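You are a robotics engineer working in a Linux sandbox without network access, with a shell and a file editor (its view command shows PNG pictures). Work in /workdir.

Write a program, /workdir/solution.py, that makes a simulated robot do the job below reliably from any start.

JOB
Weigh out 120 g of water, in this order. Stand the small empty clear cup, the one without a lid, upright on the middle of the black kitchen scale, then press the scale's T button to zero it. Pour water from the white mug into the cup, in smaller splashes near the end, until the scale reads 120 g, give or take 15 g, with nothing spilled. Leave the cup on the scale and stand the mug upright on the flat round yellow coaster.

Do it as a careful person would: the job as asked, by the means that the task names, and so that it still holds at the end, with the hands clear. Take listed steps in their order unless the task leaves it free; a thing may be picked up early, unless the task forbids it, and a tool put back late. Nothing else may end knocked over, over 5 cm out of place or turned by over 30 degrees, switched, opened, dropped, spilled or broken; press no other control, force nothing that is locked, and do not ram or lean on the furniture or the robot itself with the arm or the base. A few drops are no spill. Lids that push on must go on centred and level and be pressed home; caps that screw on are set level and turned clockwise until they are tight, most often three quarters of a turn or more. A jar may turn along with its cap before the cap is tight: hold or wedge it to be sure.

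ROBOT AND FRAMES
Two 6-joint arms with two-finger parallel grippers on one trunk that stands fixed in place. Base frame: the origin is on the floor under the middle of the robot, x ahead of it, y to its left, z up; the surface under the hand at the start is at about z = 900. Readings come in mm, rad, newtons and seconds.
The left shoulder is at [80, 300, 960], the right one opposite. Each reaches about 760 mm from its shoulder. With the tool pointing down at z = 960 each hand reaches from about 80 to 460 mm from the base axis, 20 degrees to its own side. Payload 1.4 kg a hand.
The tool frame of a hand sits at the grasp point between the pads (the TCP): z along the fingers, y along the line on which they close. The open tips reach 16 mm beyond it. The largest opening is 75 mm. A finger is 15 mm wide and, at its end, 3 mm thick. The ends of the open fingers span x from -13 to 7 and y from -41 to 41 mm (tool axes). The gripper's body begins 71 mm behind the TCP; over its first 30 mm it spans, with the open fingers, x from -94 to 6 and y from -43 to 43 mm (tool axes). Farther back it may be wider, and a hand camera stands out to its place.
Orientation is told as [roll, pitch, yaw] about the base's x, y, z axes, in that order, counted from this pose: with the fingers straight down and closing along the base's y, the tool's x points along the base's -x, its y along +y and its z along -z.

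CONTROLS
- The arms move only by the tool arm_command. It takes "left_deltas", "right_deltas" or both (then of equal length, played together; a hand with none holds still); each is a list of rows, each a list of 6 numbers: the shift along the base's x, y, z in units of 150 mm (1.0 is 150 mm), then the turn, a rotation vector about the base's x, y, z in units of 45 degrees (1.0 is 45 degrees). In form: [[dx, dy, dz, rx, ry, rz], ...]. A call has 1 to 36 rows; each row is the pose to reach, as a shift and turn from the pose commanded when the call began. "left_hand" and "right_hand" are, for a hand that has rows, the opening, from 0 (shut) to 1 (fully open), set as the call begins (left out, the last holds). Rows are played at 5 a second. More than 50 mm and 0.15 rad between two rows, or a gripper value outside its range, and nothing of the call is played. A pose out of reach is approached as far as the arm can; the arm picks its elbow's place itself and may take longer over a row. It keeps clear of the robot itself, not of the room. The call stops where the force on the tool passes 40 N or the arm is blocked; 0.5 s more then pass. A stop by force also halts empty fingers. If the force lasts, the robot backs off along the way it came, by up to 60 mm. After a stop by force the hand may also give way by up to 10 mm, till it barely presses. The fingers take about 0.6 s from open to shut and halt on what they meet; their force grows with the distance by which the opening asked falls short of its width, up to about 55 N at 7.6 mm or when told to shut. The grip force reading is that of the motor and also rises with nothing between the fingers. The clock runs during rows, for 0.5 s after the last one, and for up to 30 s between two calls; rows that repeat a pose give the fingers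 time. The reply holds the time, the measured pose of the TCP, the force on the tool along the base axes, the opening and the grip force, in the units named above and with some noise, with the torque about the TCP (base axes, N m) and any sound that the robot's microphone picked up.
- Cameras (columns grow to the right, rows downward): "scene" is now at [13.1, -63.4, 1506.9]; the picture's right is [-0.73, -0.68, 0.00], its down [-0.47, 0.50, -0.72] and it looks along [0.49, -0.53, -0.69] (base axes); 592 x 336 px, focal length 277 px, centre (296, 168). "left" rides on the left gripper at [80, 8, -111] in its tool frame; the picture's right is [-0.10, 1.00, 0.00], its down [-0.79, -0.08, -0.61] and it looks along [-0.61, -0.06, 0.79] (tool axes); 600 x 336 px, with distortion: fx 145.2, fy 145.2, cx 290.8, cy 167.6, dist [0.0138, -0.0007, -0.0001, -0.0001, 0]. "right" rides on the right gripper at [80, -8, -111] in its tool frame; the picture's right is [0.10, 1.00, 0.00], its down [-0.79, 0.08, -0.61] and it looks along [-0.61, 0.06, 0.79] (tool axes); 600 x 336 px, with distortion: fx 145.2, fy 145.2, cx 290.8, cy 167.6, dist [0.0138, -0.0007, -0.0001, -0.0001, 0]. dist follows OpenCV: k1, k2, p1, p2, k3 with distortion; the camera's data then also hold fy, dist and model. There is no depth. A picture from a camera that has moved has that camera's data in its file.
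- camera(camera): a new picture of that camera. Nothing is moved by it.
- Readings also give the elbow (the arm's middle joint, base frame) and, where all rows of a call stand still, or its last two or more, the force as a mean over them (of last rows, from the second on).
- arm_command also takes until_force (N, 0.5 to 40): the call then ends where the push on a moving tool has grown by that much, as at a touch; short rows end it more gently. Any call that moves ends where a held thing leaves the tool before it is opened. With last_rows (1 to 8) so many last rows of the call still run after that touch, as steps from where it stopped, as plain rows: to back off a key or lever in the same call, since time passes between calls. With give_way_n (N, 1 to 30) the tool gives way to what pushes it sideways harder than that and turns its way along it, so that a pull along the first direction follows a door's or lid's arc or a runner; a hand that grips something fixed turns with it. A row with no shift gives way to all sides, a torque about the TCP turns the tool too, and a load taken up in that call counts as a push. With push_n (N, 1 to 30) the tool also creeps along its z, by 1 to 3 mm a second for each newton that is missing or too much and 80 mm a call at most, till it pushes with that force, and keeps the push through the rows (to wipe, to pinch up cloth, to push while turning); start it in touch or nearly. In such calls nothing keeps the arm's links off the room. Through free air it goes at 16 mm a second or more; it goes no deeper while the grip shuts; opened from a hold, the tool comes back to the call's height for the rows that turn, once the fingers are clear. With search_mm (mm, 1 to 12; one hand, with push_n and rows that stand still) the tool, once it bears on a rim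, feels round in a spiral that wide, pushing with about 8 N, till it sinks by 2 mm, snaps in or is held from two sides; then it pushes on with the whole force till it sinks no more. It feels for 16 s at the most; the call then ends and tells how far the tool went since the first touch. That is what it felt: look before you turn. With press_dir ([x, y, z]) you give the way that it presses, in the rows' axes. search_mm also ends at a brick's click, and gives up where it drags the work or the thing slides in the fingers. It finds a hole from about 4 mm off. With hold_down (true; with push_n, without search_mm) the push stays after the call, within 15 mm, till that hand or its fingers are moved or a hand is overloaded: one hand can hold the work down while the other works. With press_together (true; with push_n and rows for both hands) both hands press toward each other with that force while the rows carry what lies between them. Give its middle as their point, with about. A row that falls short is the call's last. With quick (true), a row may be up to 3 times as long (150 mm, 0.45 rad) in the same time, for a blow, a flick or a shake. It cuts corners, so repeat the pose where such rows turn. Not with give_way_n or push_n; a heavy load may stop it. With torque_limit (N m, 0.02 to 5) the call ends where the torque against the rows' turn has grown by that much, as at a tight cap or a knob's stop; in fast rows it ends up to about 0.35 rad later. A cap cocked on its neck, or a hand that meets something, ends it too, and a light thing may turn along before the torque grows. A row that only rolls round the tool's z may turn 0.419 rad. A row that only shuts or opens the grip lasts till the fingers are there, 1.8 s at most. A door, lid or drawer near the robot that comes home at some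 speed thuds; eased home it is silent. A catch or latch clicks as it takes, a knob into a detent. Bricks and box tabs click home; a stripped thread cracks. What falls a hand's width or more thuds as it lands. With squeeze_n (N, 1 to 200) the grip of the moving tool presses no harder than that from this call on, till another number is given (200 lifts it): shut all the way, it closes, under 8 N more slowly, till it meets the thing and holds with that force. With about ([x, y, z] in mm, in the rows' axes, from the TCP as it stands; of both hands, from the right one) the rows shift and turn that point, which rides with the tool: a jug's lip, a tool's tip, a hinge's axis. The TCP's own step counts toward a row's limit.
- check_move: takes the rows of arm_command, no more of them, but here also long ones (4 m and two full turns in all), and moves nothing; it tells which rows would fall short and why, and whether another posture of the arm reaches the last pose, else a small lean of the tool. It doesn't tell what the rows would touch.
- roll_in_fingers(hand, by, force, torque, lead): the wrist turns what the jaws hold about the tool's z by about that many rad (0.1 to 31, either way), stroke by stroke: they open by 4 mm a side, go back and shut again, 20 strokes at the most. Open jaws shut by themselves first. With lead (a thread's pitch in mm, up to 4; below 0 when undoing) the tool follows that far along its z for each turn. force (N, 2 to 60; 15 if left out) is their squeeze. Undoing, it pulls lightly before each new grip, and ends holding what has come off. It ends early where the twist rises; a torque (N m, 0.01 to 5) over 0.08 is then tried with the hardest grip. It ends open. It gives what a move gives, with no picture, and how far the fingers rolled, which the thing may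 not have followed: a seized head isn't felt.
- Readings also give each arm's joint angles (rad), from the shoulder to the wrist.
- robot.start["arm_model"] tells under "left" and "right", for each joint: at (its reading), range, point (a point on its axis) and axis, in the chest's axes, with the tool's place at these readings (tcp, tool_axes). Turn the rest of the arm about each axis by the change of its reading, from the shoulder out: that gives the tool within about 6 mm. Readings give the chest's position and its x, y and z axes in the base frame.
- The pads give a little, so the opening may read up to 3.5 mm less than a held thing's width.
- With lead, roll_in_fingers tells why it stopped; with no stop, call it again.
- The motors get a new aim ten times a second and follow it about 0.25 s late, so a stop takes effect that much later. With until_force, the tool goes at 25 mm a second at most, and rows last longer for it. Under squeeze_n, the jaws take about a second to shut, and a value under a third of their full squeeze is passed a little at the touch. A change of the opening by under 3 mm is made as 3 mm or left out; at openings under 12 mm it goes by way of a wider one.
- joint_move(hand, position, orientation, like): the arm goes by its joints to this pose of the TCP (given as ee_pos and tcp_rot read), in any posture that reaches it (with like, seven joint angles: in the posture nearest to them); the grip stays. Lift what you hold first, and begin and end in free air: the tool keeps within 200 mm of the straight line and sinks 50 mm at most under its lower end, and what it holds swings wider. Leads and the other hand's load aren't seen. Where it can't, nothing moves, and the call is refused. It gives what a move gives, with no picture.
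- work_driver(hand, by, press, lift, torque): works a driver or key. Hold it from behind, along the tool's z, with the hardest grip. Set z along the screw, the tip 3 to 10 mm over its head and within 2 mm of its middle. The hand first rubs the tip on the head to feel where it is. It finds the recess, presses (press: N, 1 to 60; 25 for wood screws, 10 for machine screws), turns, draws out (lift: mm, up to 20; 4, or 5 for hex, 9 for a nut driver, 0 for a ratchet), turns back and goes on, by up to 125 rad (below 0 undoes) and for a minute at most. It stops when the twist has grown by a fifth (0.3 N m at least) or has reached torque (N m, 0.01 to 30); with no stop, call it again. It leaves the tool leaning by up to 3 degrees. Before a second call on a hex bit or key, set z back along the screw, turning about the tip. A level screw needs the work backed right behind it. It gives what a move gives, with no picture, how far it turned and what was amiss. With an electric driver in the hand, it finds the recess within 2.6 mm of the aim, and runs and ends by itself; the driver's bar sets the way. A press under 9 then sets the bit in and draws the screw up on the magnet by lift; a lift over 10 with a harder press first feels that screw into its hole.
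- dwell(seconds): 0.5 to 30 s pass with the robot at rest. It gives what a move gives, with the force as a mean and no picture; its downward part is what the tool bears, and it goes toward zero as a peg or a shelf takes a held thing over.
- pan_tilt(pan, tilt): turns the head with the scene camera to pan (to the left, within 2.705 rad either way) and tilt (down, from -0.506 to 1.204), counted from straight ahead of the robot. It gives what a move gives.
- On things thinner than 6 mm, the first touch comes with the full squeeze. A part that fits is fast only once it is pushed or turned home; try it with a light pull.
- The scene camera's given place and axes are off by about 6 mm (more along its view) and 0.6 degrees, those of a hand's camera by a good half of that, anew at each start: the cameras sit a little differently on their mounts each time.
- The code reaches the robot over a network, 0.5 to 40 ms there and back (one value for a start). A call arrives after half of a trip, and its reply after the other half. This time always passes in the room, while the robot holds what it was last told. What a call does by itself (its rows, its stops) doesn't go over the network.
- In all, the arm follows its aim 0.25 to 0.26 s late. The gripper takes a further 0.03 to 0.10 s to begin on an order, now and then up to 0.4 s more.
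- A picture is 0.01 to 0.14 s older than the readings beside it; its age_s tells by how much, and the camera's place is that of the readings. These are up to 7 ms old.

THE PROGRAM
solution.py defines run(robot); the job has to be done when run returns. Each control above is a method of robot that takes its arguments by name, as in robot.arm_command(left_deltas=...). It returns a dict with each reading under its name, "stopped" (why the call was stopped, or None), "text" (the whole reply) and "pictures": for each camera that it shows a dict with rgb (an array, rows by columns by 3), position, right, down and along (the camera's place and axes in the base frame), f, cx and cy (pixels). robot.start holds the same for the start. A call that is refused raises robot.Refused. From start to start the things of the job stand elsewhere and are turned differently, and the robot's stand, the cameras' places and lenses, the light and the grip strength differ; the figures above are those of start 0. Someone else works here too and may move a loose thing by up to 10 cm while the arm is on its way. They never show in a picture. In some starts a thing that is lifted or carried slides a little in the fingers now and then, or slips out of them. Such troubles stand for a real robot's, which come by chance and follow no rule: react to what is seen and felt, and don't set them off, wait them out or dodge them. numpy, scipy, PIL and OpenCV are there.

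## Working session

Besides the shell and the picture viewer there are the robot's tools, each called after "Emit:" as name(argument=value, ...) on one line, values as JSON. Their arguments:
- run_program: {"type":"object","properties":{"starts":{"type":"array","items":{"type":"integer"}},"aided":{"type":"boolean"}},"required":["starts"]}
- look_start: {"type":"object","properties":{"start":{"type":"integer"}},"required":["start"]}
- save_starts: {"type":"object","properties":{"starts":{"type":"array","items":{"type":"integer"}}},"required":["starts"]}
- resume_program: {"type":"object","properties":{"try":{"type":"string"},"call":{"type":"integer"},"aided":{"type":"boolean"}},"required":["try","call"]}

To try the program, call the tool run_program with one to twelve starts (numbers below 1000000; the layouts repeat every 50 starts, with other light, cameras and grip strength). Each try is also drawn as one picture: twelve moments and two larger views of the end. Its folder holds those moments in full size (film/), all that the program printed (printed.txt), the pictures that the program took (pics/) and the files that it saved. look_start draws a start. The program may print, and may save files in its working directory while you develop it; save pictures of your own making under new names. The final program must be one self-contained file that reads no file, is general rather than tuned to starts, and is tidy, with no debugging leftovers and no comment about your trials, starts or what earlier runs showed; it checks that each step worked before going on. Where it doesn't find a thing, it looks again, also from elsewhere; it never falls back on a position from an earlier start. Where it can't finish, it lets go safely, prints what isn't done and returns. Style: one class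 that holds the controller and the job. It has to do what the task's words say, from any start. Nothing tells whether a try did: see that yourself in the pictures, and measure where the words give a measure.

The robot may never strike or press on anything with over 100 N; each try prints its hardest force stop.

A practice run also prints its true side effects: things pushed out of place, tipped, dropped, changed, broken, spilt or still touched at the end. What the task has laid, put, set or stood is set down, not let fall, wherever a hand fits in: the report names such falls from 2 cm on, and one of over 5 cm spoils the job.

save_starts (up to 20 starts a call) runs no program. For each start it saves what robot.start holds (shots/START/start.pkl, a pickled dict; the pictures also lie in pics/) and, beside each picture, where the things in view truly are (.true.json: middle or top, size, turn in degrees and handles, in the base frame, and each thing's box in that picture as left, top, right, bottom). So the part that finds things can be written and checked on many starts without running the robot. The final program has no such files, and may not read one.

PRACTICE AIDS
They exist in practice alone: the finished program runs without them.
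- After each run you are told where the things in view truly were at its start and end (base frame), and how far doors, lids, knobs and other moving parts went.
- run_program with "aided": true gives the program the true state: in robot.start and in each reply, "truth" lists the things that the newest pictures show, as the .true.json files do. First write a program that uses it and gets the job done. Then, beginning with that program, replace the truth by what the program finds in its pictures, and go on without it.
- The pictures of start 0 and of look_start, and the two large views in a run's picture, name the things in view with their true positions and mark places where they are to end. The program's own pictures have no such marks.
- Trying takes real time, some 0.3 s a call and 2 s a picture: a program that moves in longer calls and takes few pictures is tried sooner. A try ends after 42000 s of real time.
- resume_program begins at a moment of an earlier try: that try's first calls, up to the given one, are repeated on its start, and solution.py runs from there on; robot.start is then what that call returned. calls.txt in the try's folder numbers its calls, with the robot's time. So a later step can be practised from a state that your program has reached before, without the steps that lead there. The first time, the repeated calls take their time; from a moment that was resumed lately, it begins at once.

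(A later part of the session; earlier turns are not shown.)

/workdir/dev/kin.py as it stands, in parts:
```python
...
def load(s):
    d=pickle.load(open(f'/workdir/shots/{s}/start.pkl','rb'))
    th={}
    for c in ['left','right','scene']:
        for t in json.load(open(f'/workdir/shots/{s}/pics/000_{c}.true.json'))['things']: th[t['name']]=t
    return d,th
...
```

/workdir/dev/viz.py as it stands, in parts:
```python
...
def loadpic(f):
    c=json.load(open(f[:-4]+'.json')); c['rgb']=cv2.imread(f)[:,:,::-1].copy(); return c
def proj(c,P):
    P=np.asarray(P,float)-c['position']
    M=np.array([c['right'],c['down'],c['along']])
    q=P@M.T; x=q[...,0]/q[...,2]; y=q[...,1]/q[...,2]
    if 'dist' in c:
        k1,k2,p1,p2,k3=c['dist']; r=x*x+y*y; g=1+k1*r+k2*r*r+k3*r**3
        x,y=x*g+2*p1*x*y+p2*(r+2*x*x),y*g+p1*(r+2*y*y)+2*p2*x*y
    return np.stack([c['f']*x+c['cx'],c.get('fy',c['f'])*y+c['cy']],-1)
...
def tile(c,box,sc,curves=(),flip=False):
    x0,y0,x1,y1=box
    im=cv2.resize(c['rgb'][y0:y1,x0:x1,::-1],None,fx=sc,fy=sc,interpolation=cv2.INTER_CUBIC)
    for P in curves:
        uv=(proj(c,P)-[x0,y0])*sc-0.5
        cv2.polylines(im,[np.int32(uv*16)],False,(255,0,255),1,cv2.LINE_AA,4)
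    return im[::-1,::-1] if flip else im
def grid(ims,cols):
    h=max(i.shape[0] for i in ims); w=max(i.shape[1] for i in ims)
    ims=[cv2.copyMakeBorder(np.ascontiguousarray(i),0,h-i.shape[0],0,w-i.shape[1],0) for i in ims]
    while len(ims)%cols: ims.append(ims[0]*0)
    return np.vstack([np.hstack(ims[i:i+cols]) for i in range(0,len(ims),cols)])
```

View /tmp/a.png

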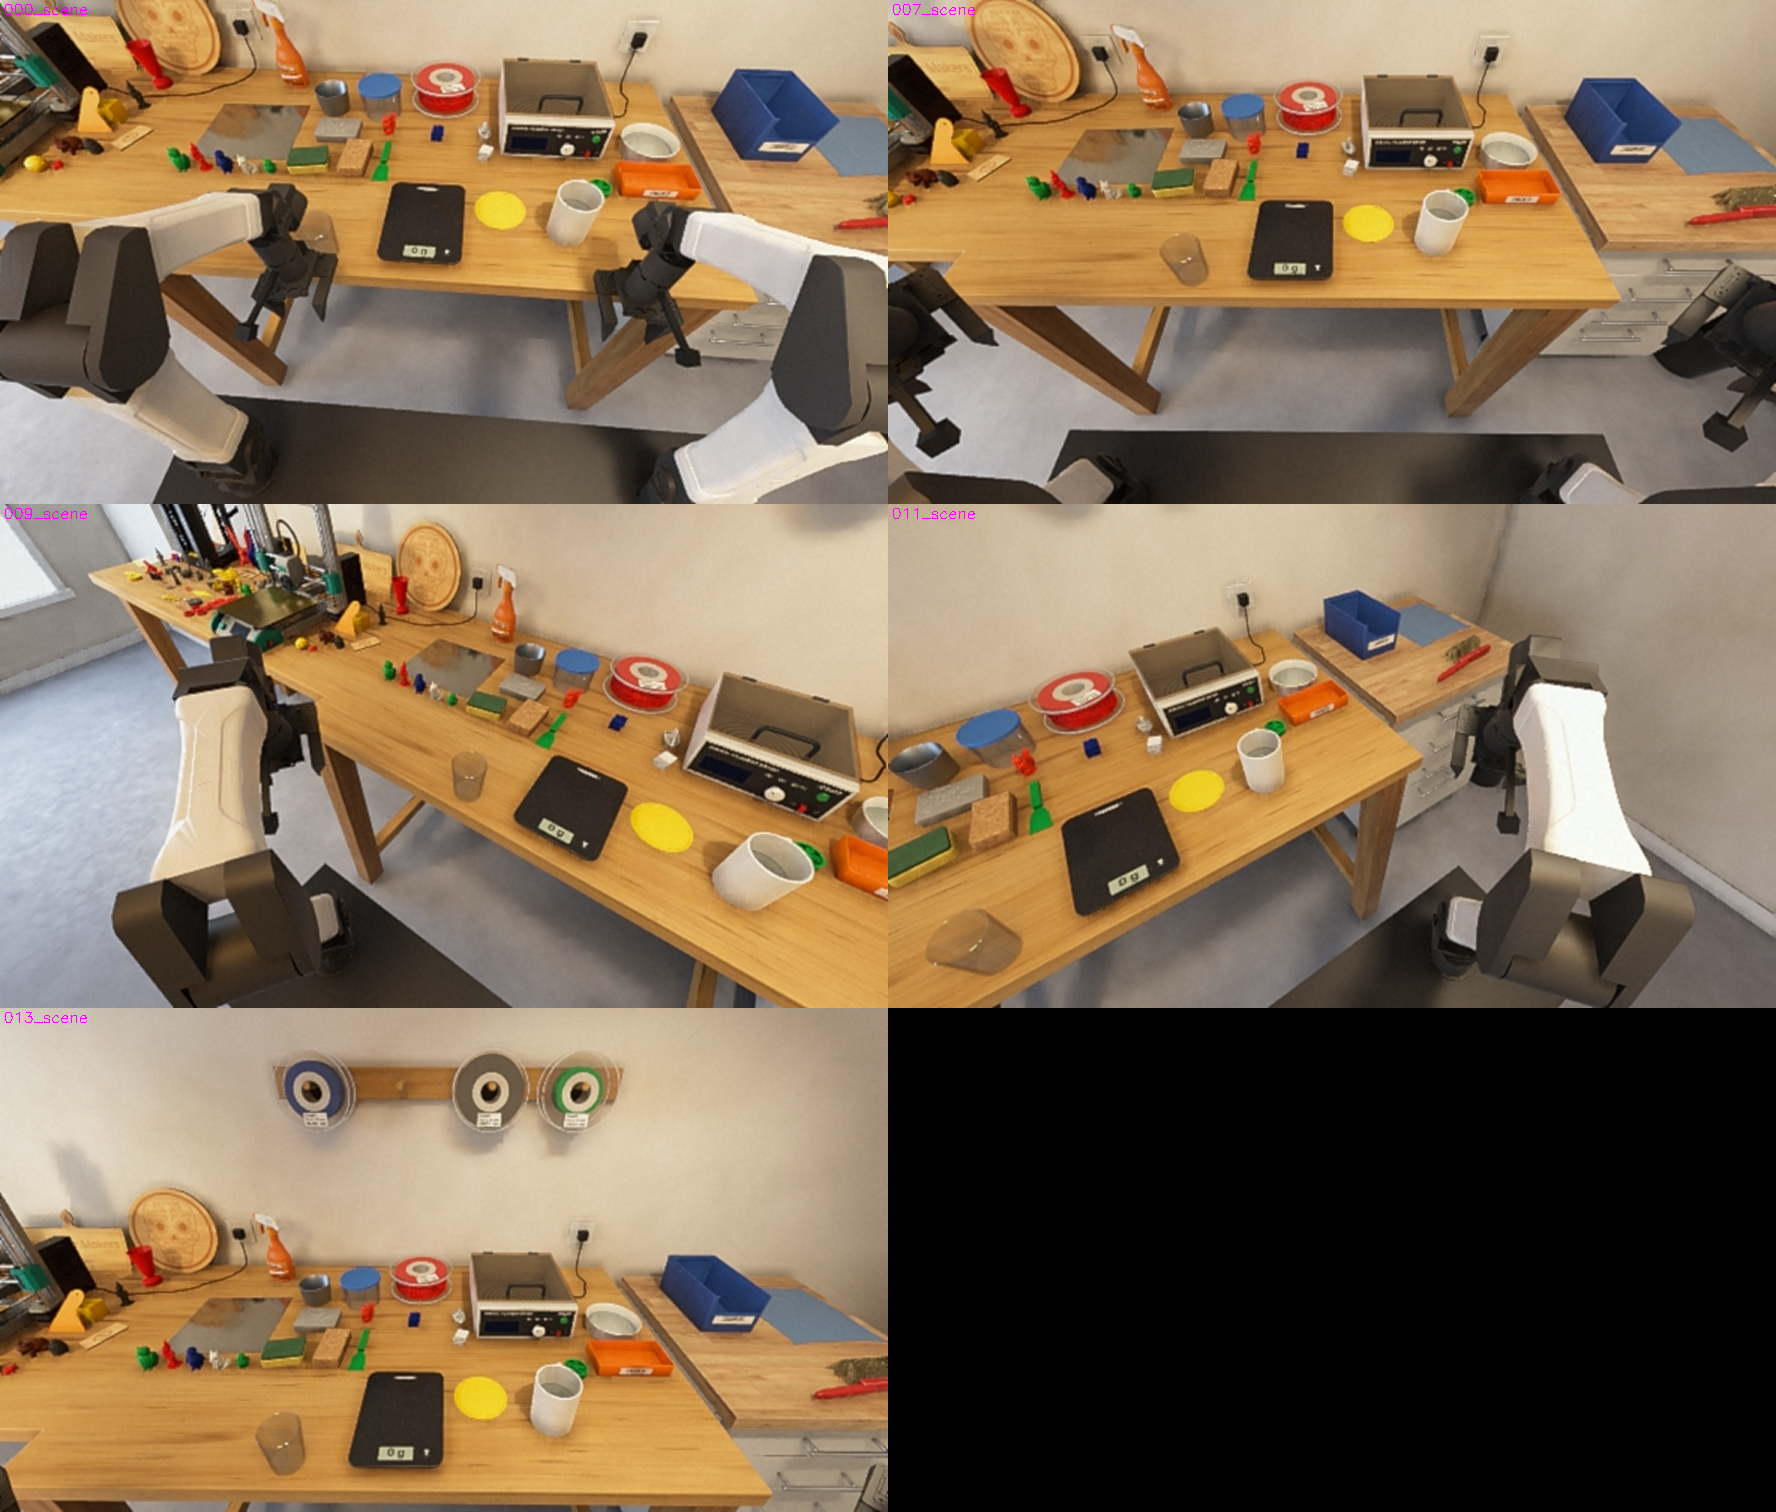

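View /tmp/m.png

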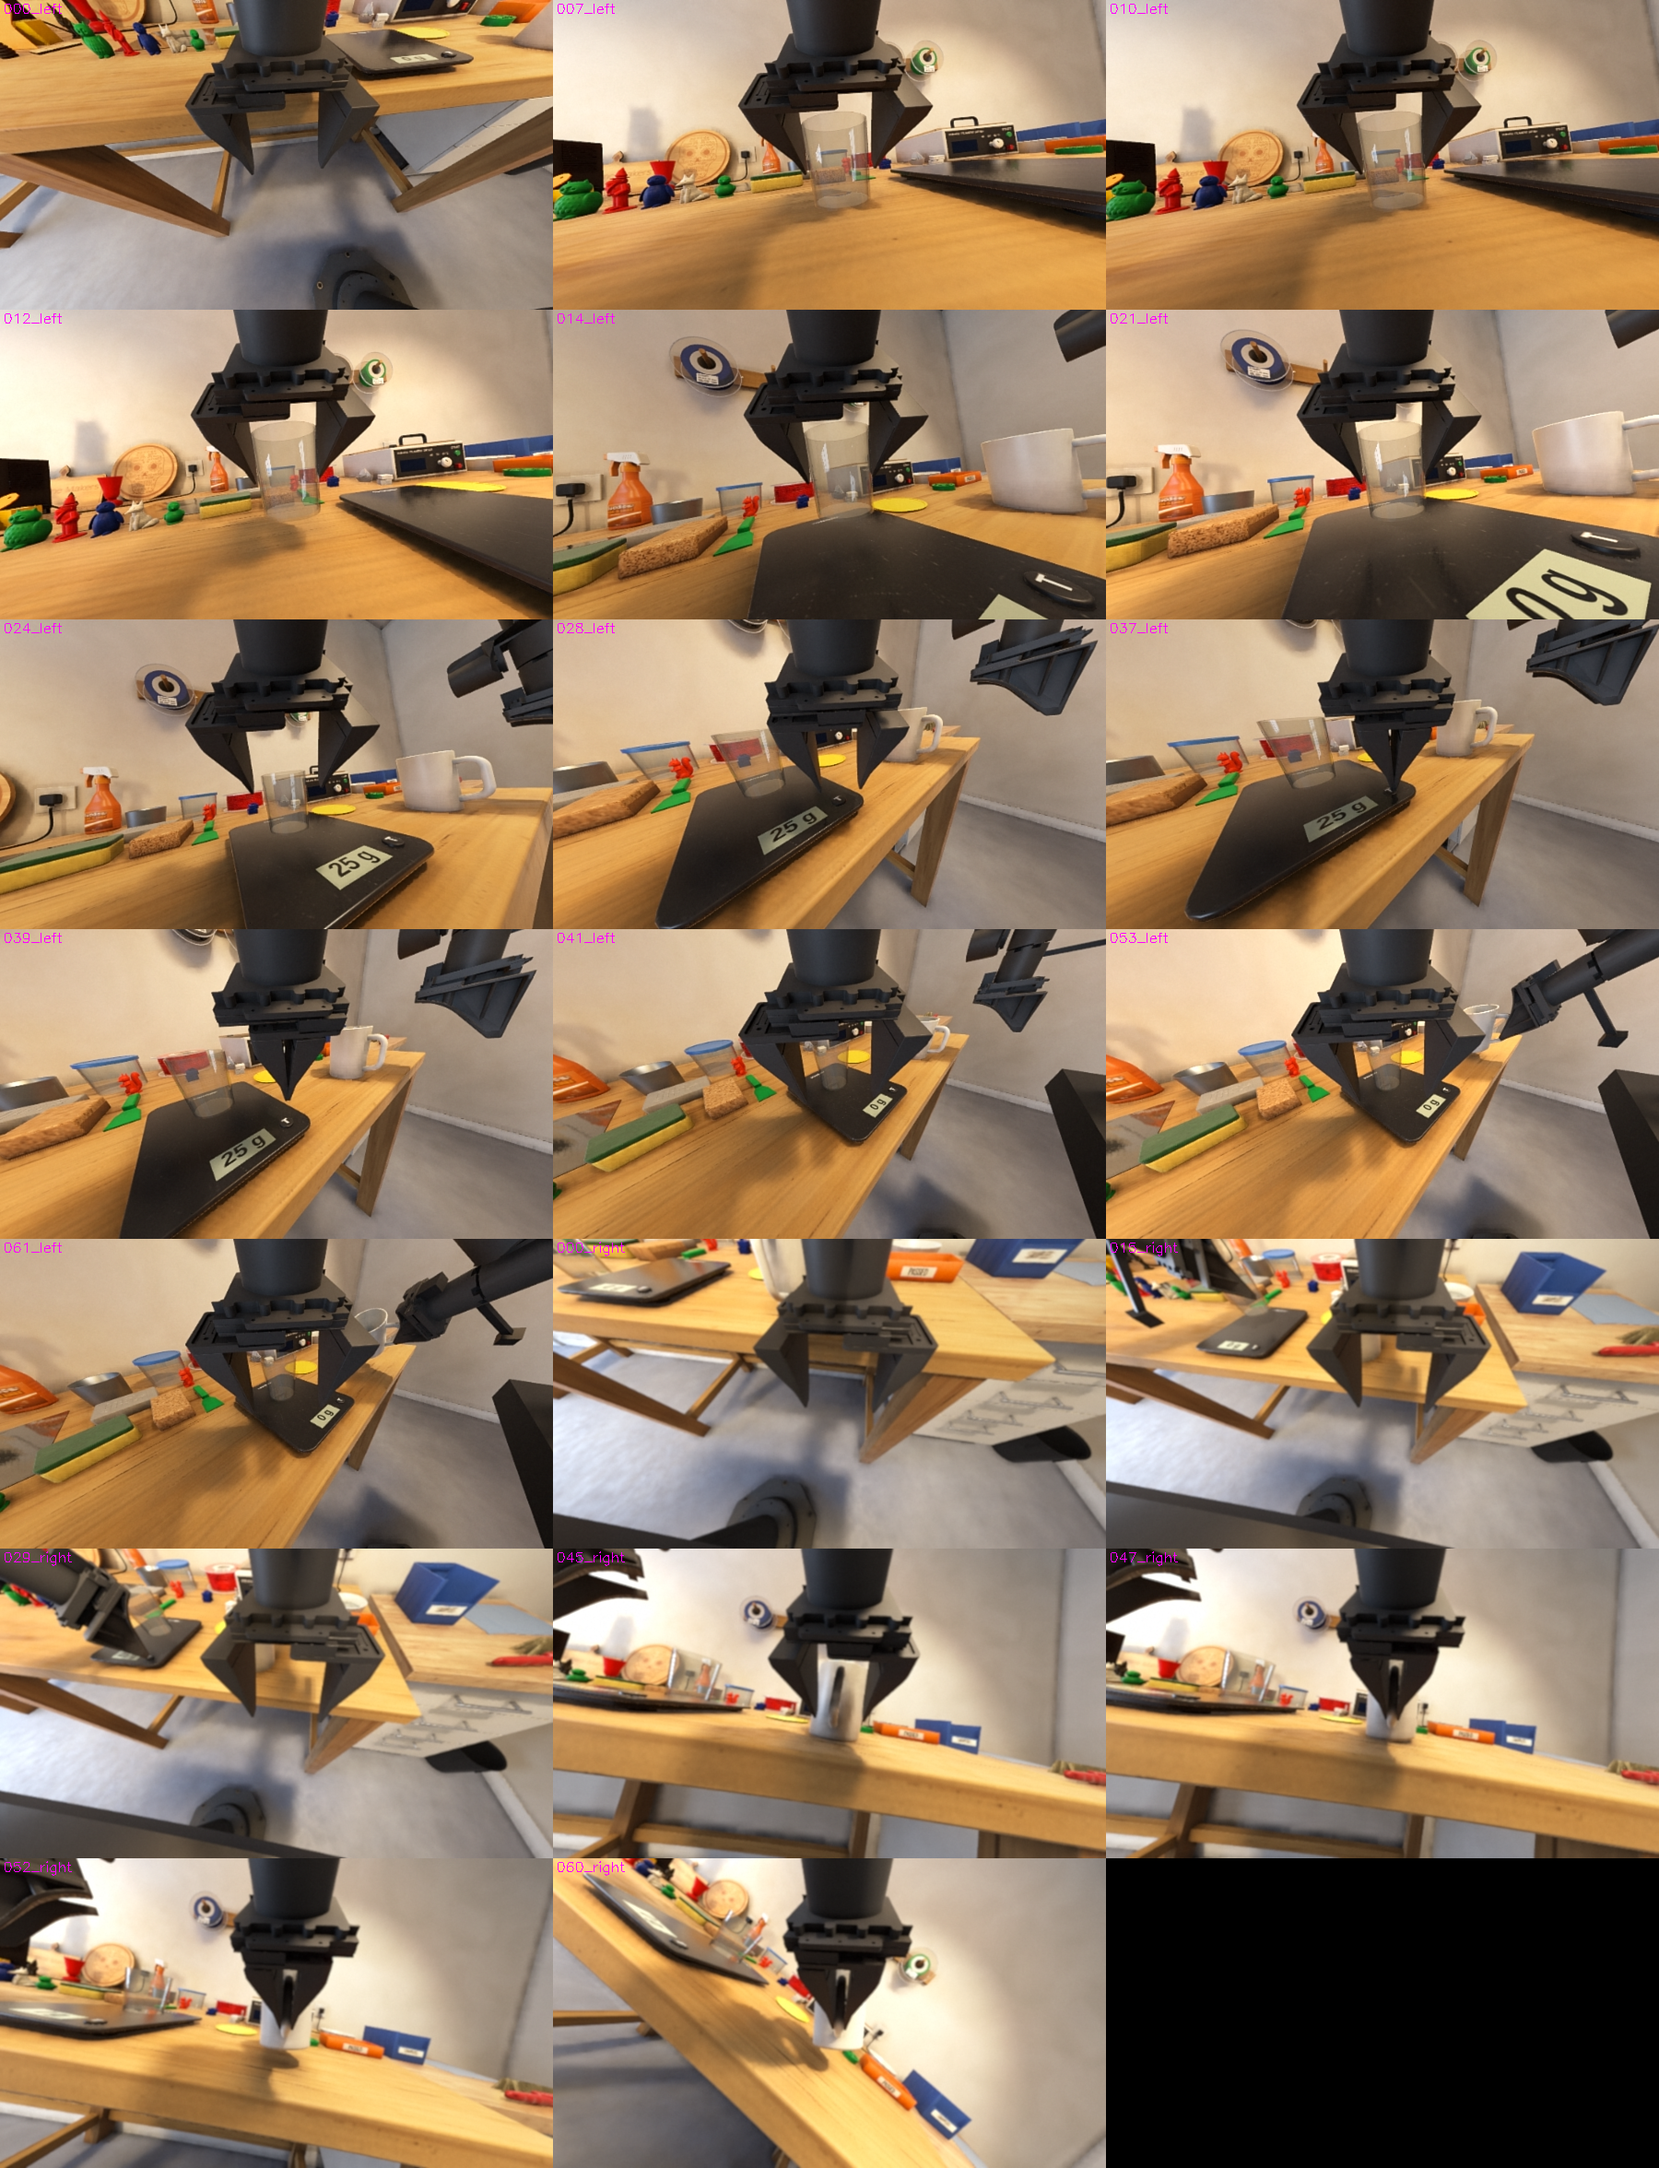

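```bash
cd /workdir; cat > /tmp/t.py <<'E'
from viz import *
d,th=load(1)
m=d['arm_model']['right']
print(np.array(m['range'])); print(np.array(d['arm_model']['left']['range'])[0]); print(d.keys()); print({k:v for k,v in d['pictures']['left'].items() if k!='rgb'})
print(th['plastic mug'],th['kitchen scale'],th['rinsing cup'])
s,t,log=pickle.load(open('runs/006_start59/log.pkl','rb'))
print(log[0][2].keys())
ims=[]
for st in (59,61,72,80):
    s,t,log=pickle.load(open(f'runs/006_start{st}/log.pkl','rb'))
    for i in (0,4,5,6,7):
        c=log[i][1]; u,v=proj(c,t['rinsing cup']['centre']).astype(int); w=30 if i==0 else 50
        u=np.clip(u,w,590-w);v=np.clip(v,w,336-w)
        ims.append(tile(c,(u-w,v-w,u+w,v+w),150/w,[],i>0))
for f in ('005_start4/pics/024_left','005_start4/pics/039_left','005_start4/pics/054_scene','005_start4/pics/060_right','005_start4/pics/029_right'):
    c=loadpic('runs/'+f+'.png'); u,v=proj(c,[558,89,960]).astype(int); w=30 if 'scene' in f else 50
    ims.append(tile(c,(u-w,v-w,u+w,v+w),150/w,[],'scene' not in f))
cv2.imwrite('/tmp/m.png',grid(ims,5))
E
./py /tmp/t.py
```

```text
[[-2.58  3.02]
 [-1.54  2.06]
 [ 0.    0.  ]
 [ 0.03  3.05]
 [-1.54  1.54]
 [ 0.03  3.11]
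 [-2.06  2.06]]
[-2.58  3.02]
dict_keys(['stopped', 'text', 'time_s', 'left_ee_pos', 'left_tcp_rot', 'left_ft_force', 'left_moment', 'left_finger_gap', 'left_finger_force', 'left_joint angles', 'left_elbow', 'right_ee_pos', 'right_tcp_rot', 'right_ft_force', 'right_moment', 'right_finger_gap', 'right_finger_force', 'right_joint angles', 'right_elbow', 'chest position', 'chest axes', 'head pan, tilt', 'pictures', 'arm_model'])
{'position': array([226.6, 308.6, 995.4]), 'right': array([ 0.1 ,  1.  , -0.01]), 'down': array([ 0.78, -0.07,  0.62]), 'along': array([ 0.61, -0.07, -0.79]), 'f': 145.2, 'cx': 290.8, 'cy': 167.6, 'fy': 145.2, 'dist': array([ 0.01, -0.  , -0.  , -0.  ,  0.  ]), 'model': 'radial', 'age_s': 0.048}
{'name': 'plastic mug', 'centre': [446.0, -132.0, 955.0], 'size': [121.0, 82.0, 110.0], 'yaw': 41.0, 'tilt': 0, 'foot_top_z': [900.0, 1010.0], 'handles': [[487.0, -97.0, 963.0]], 'box': [333, 152, 380, 206]} {'name': 'kitchen scale', 'centre': [530.0, 90.0, 909.0], 'size': [170.0, 220.0, 18.0], 'yaw': -90.0, 'tilt': 0, 'foot_top_z': [900.0, 918.0], 'box': [228, 132, 295, 195]} {'name': 'rinsing cup', 'centre': [589.0, 331.0, 943.0], 'size': [72.0, 70.0, 85.0], 'yaw': -111.0, 'tilt': 0, 'foot_top_z': [900.0, 985.0], 'box': [159, 119, 194, 157]}
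dict_keys(['stopped', 'text', 'time_s', 'left_ee_pos', 'left_tcp_rot', 'left_ft_force', 'left_moment', 'left_finger_gap', 'left_finger_force', 'left_joint angles', 'left_elbow', 'right_ee_pos', 'right_tcp_rot', 'right_ft_force', 'right_moment', 'right_finger_gap', 'right_finger_force', 'right_joint angles', 'right_elbow', 'chest position', 'chest axes', 'head pan, tilt', 'truth', 'pictures'])
```

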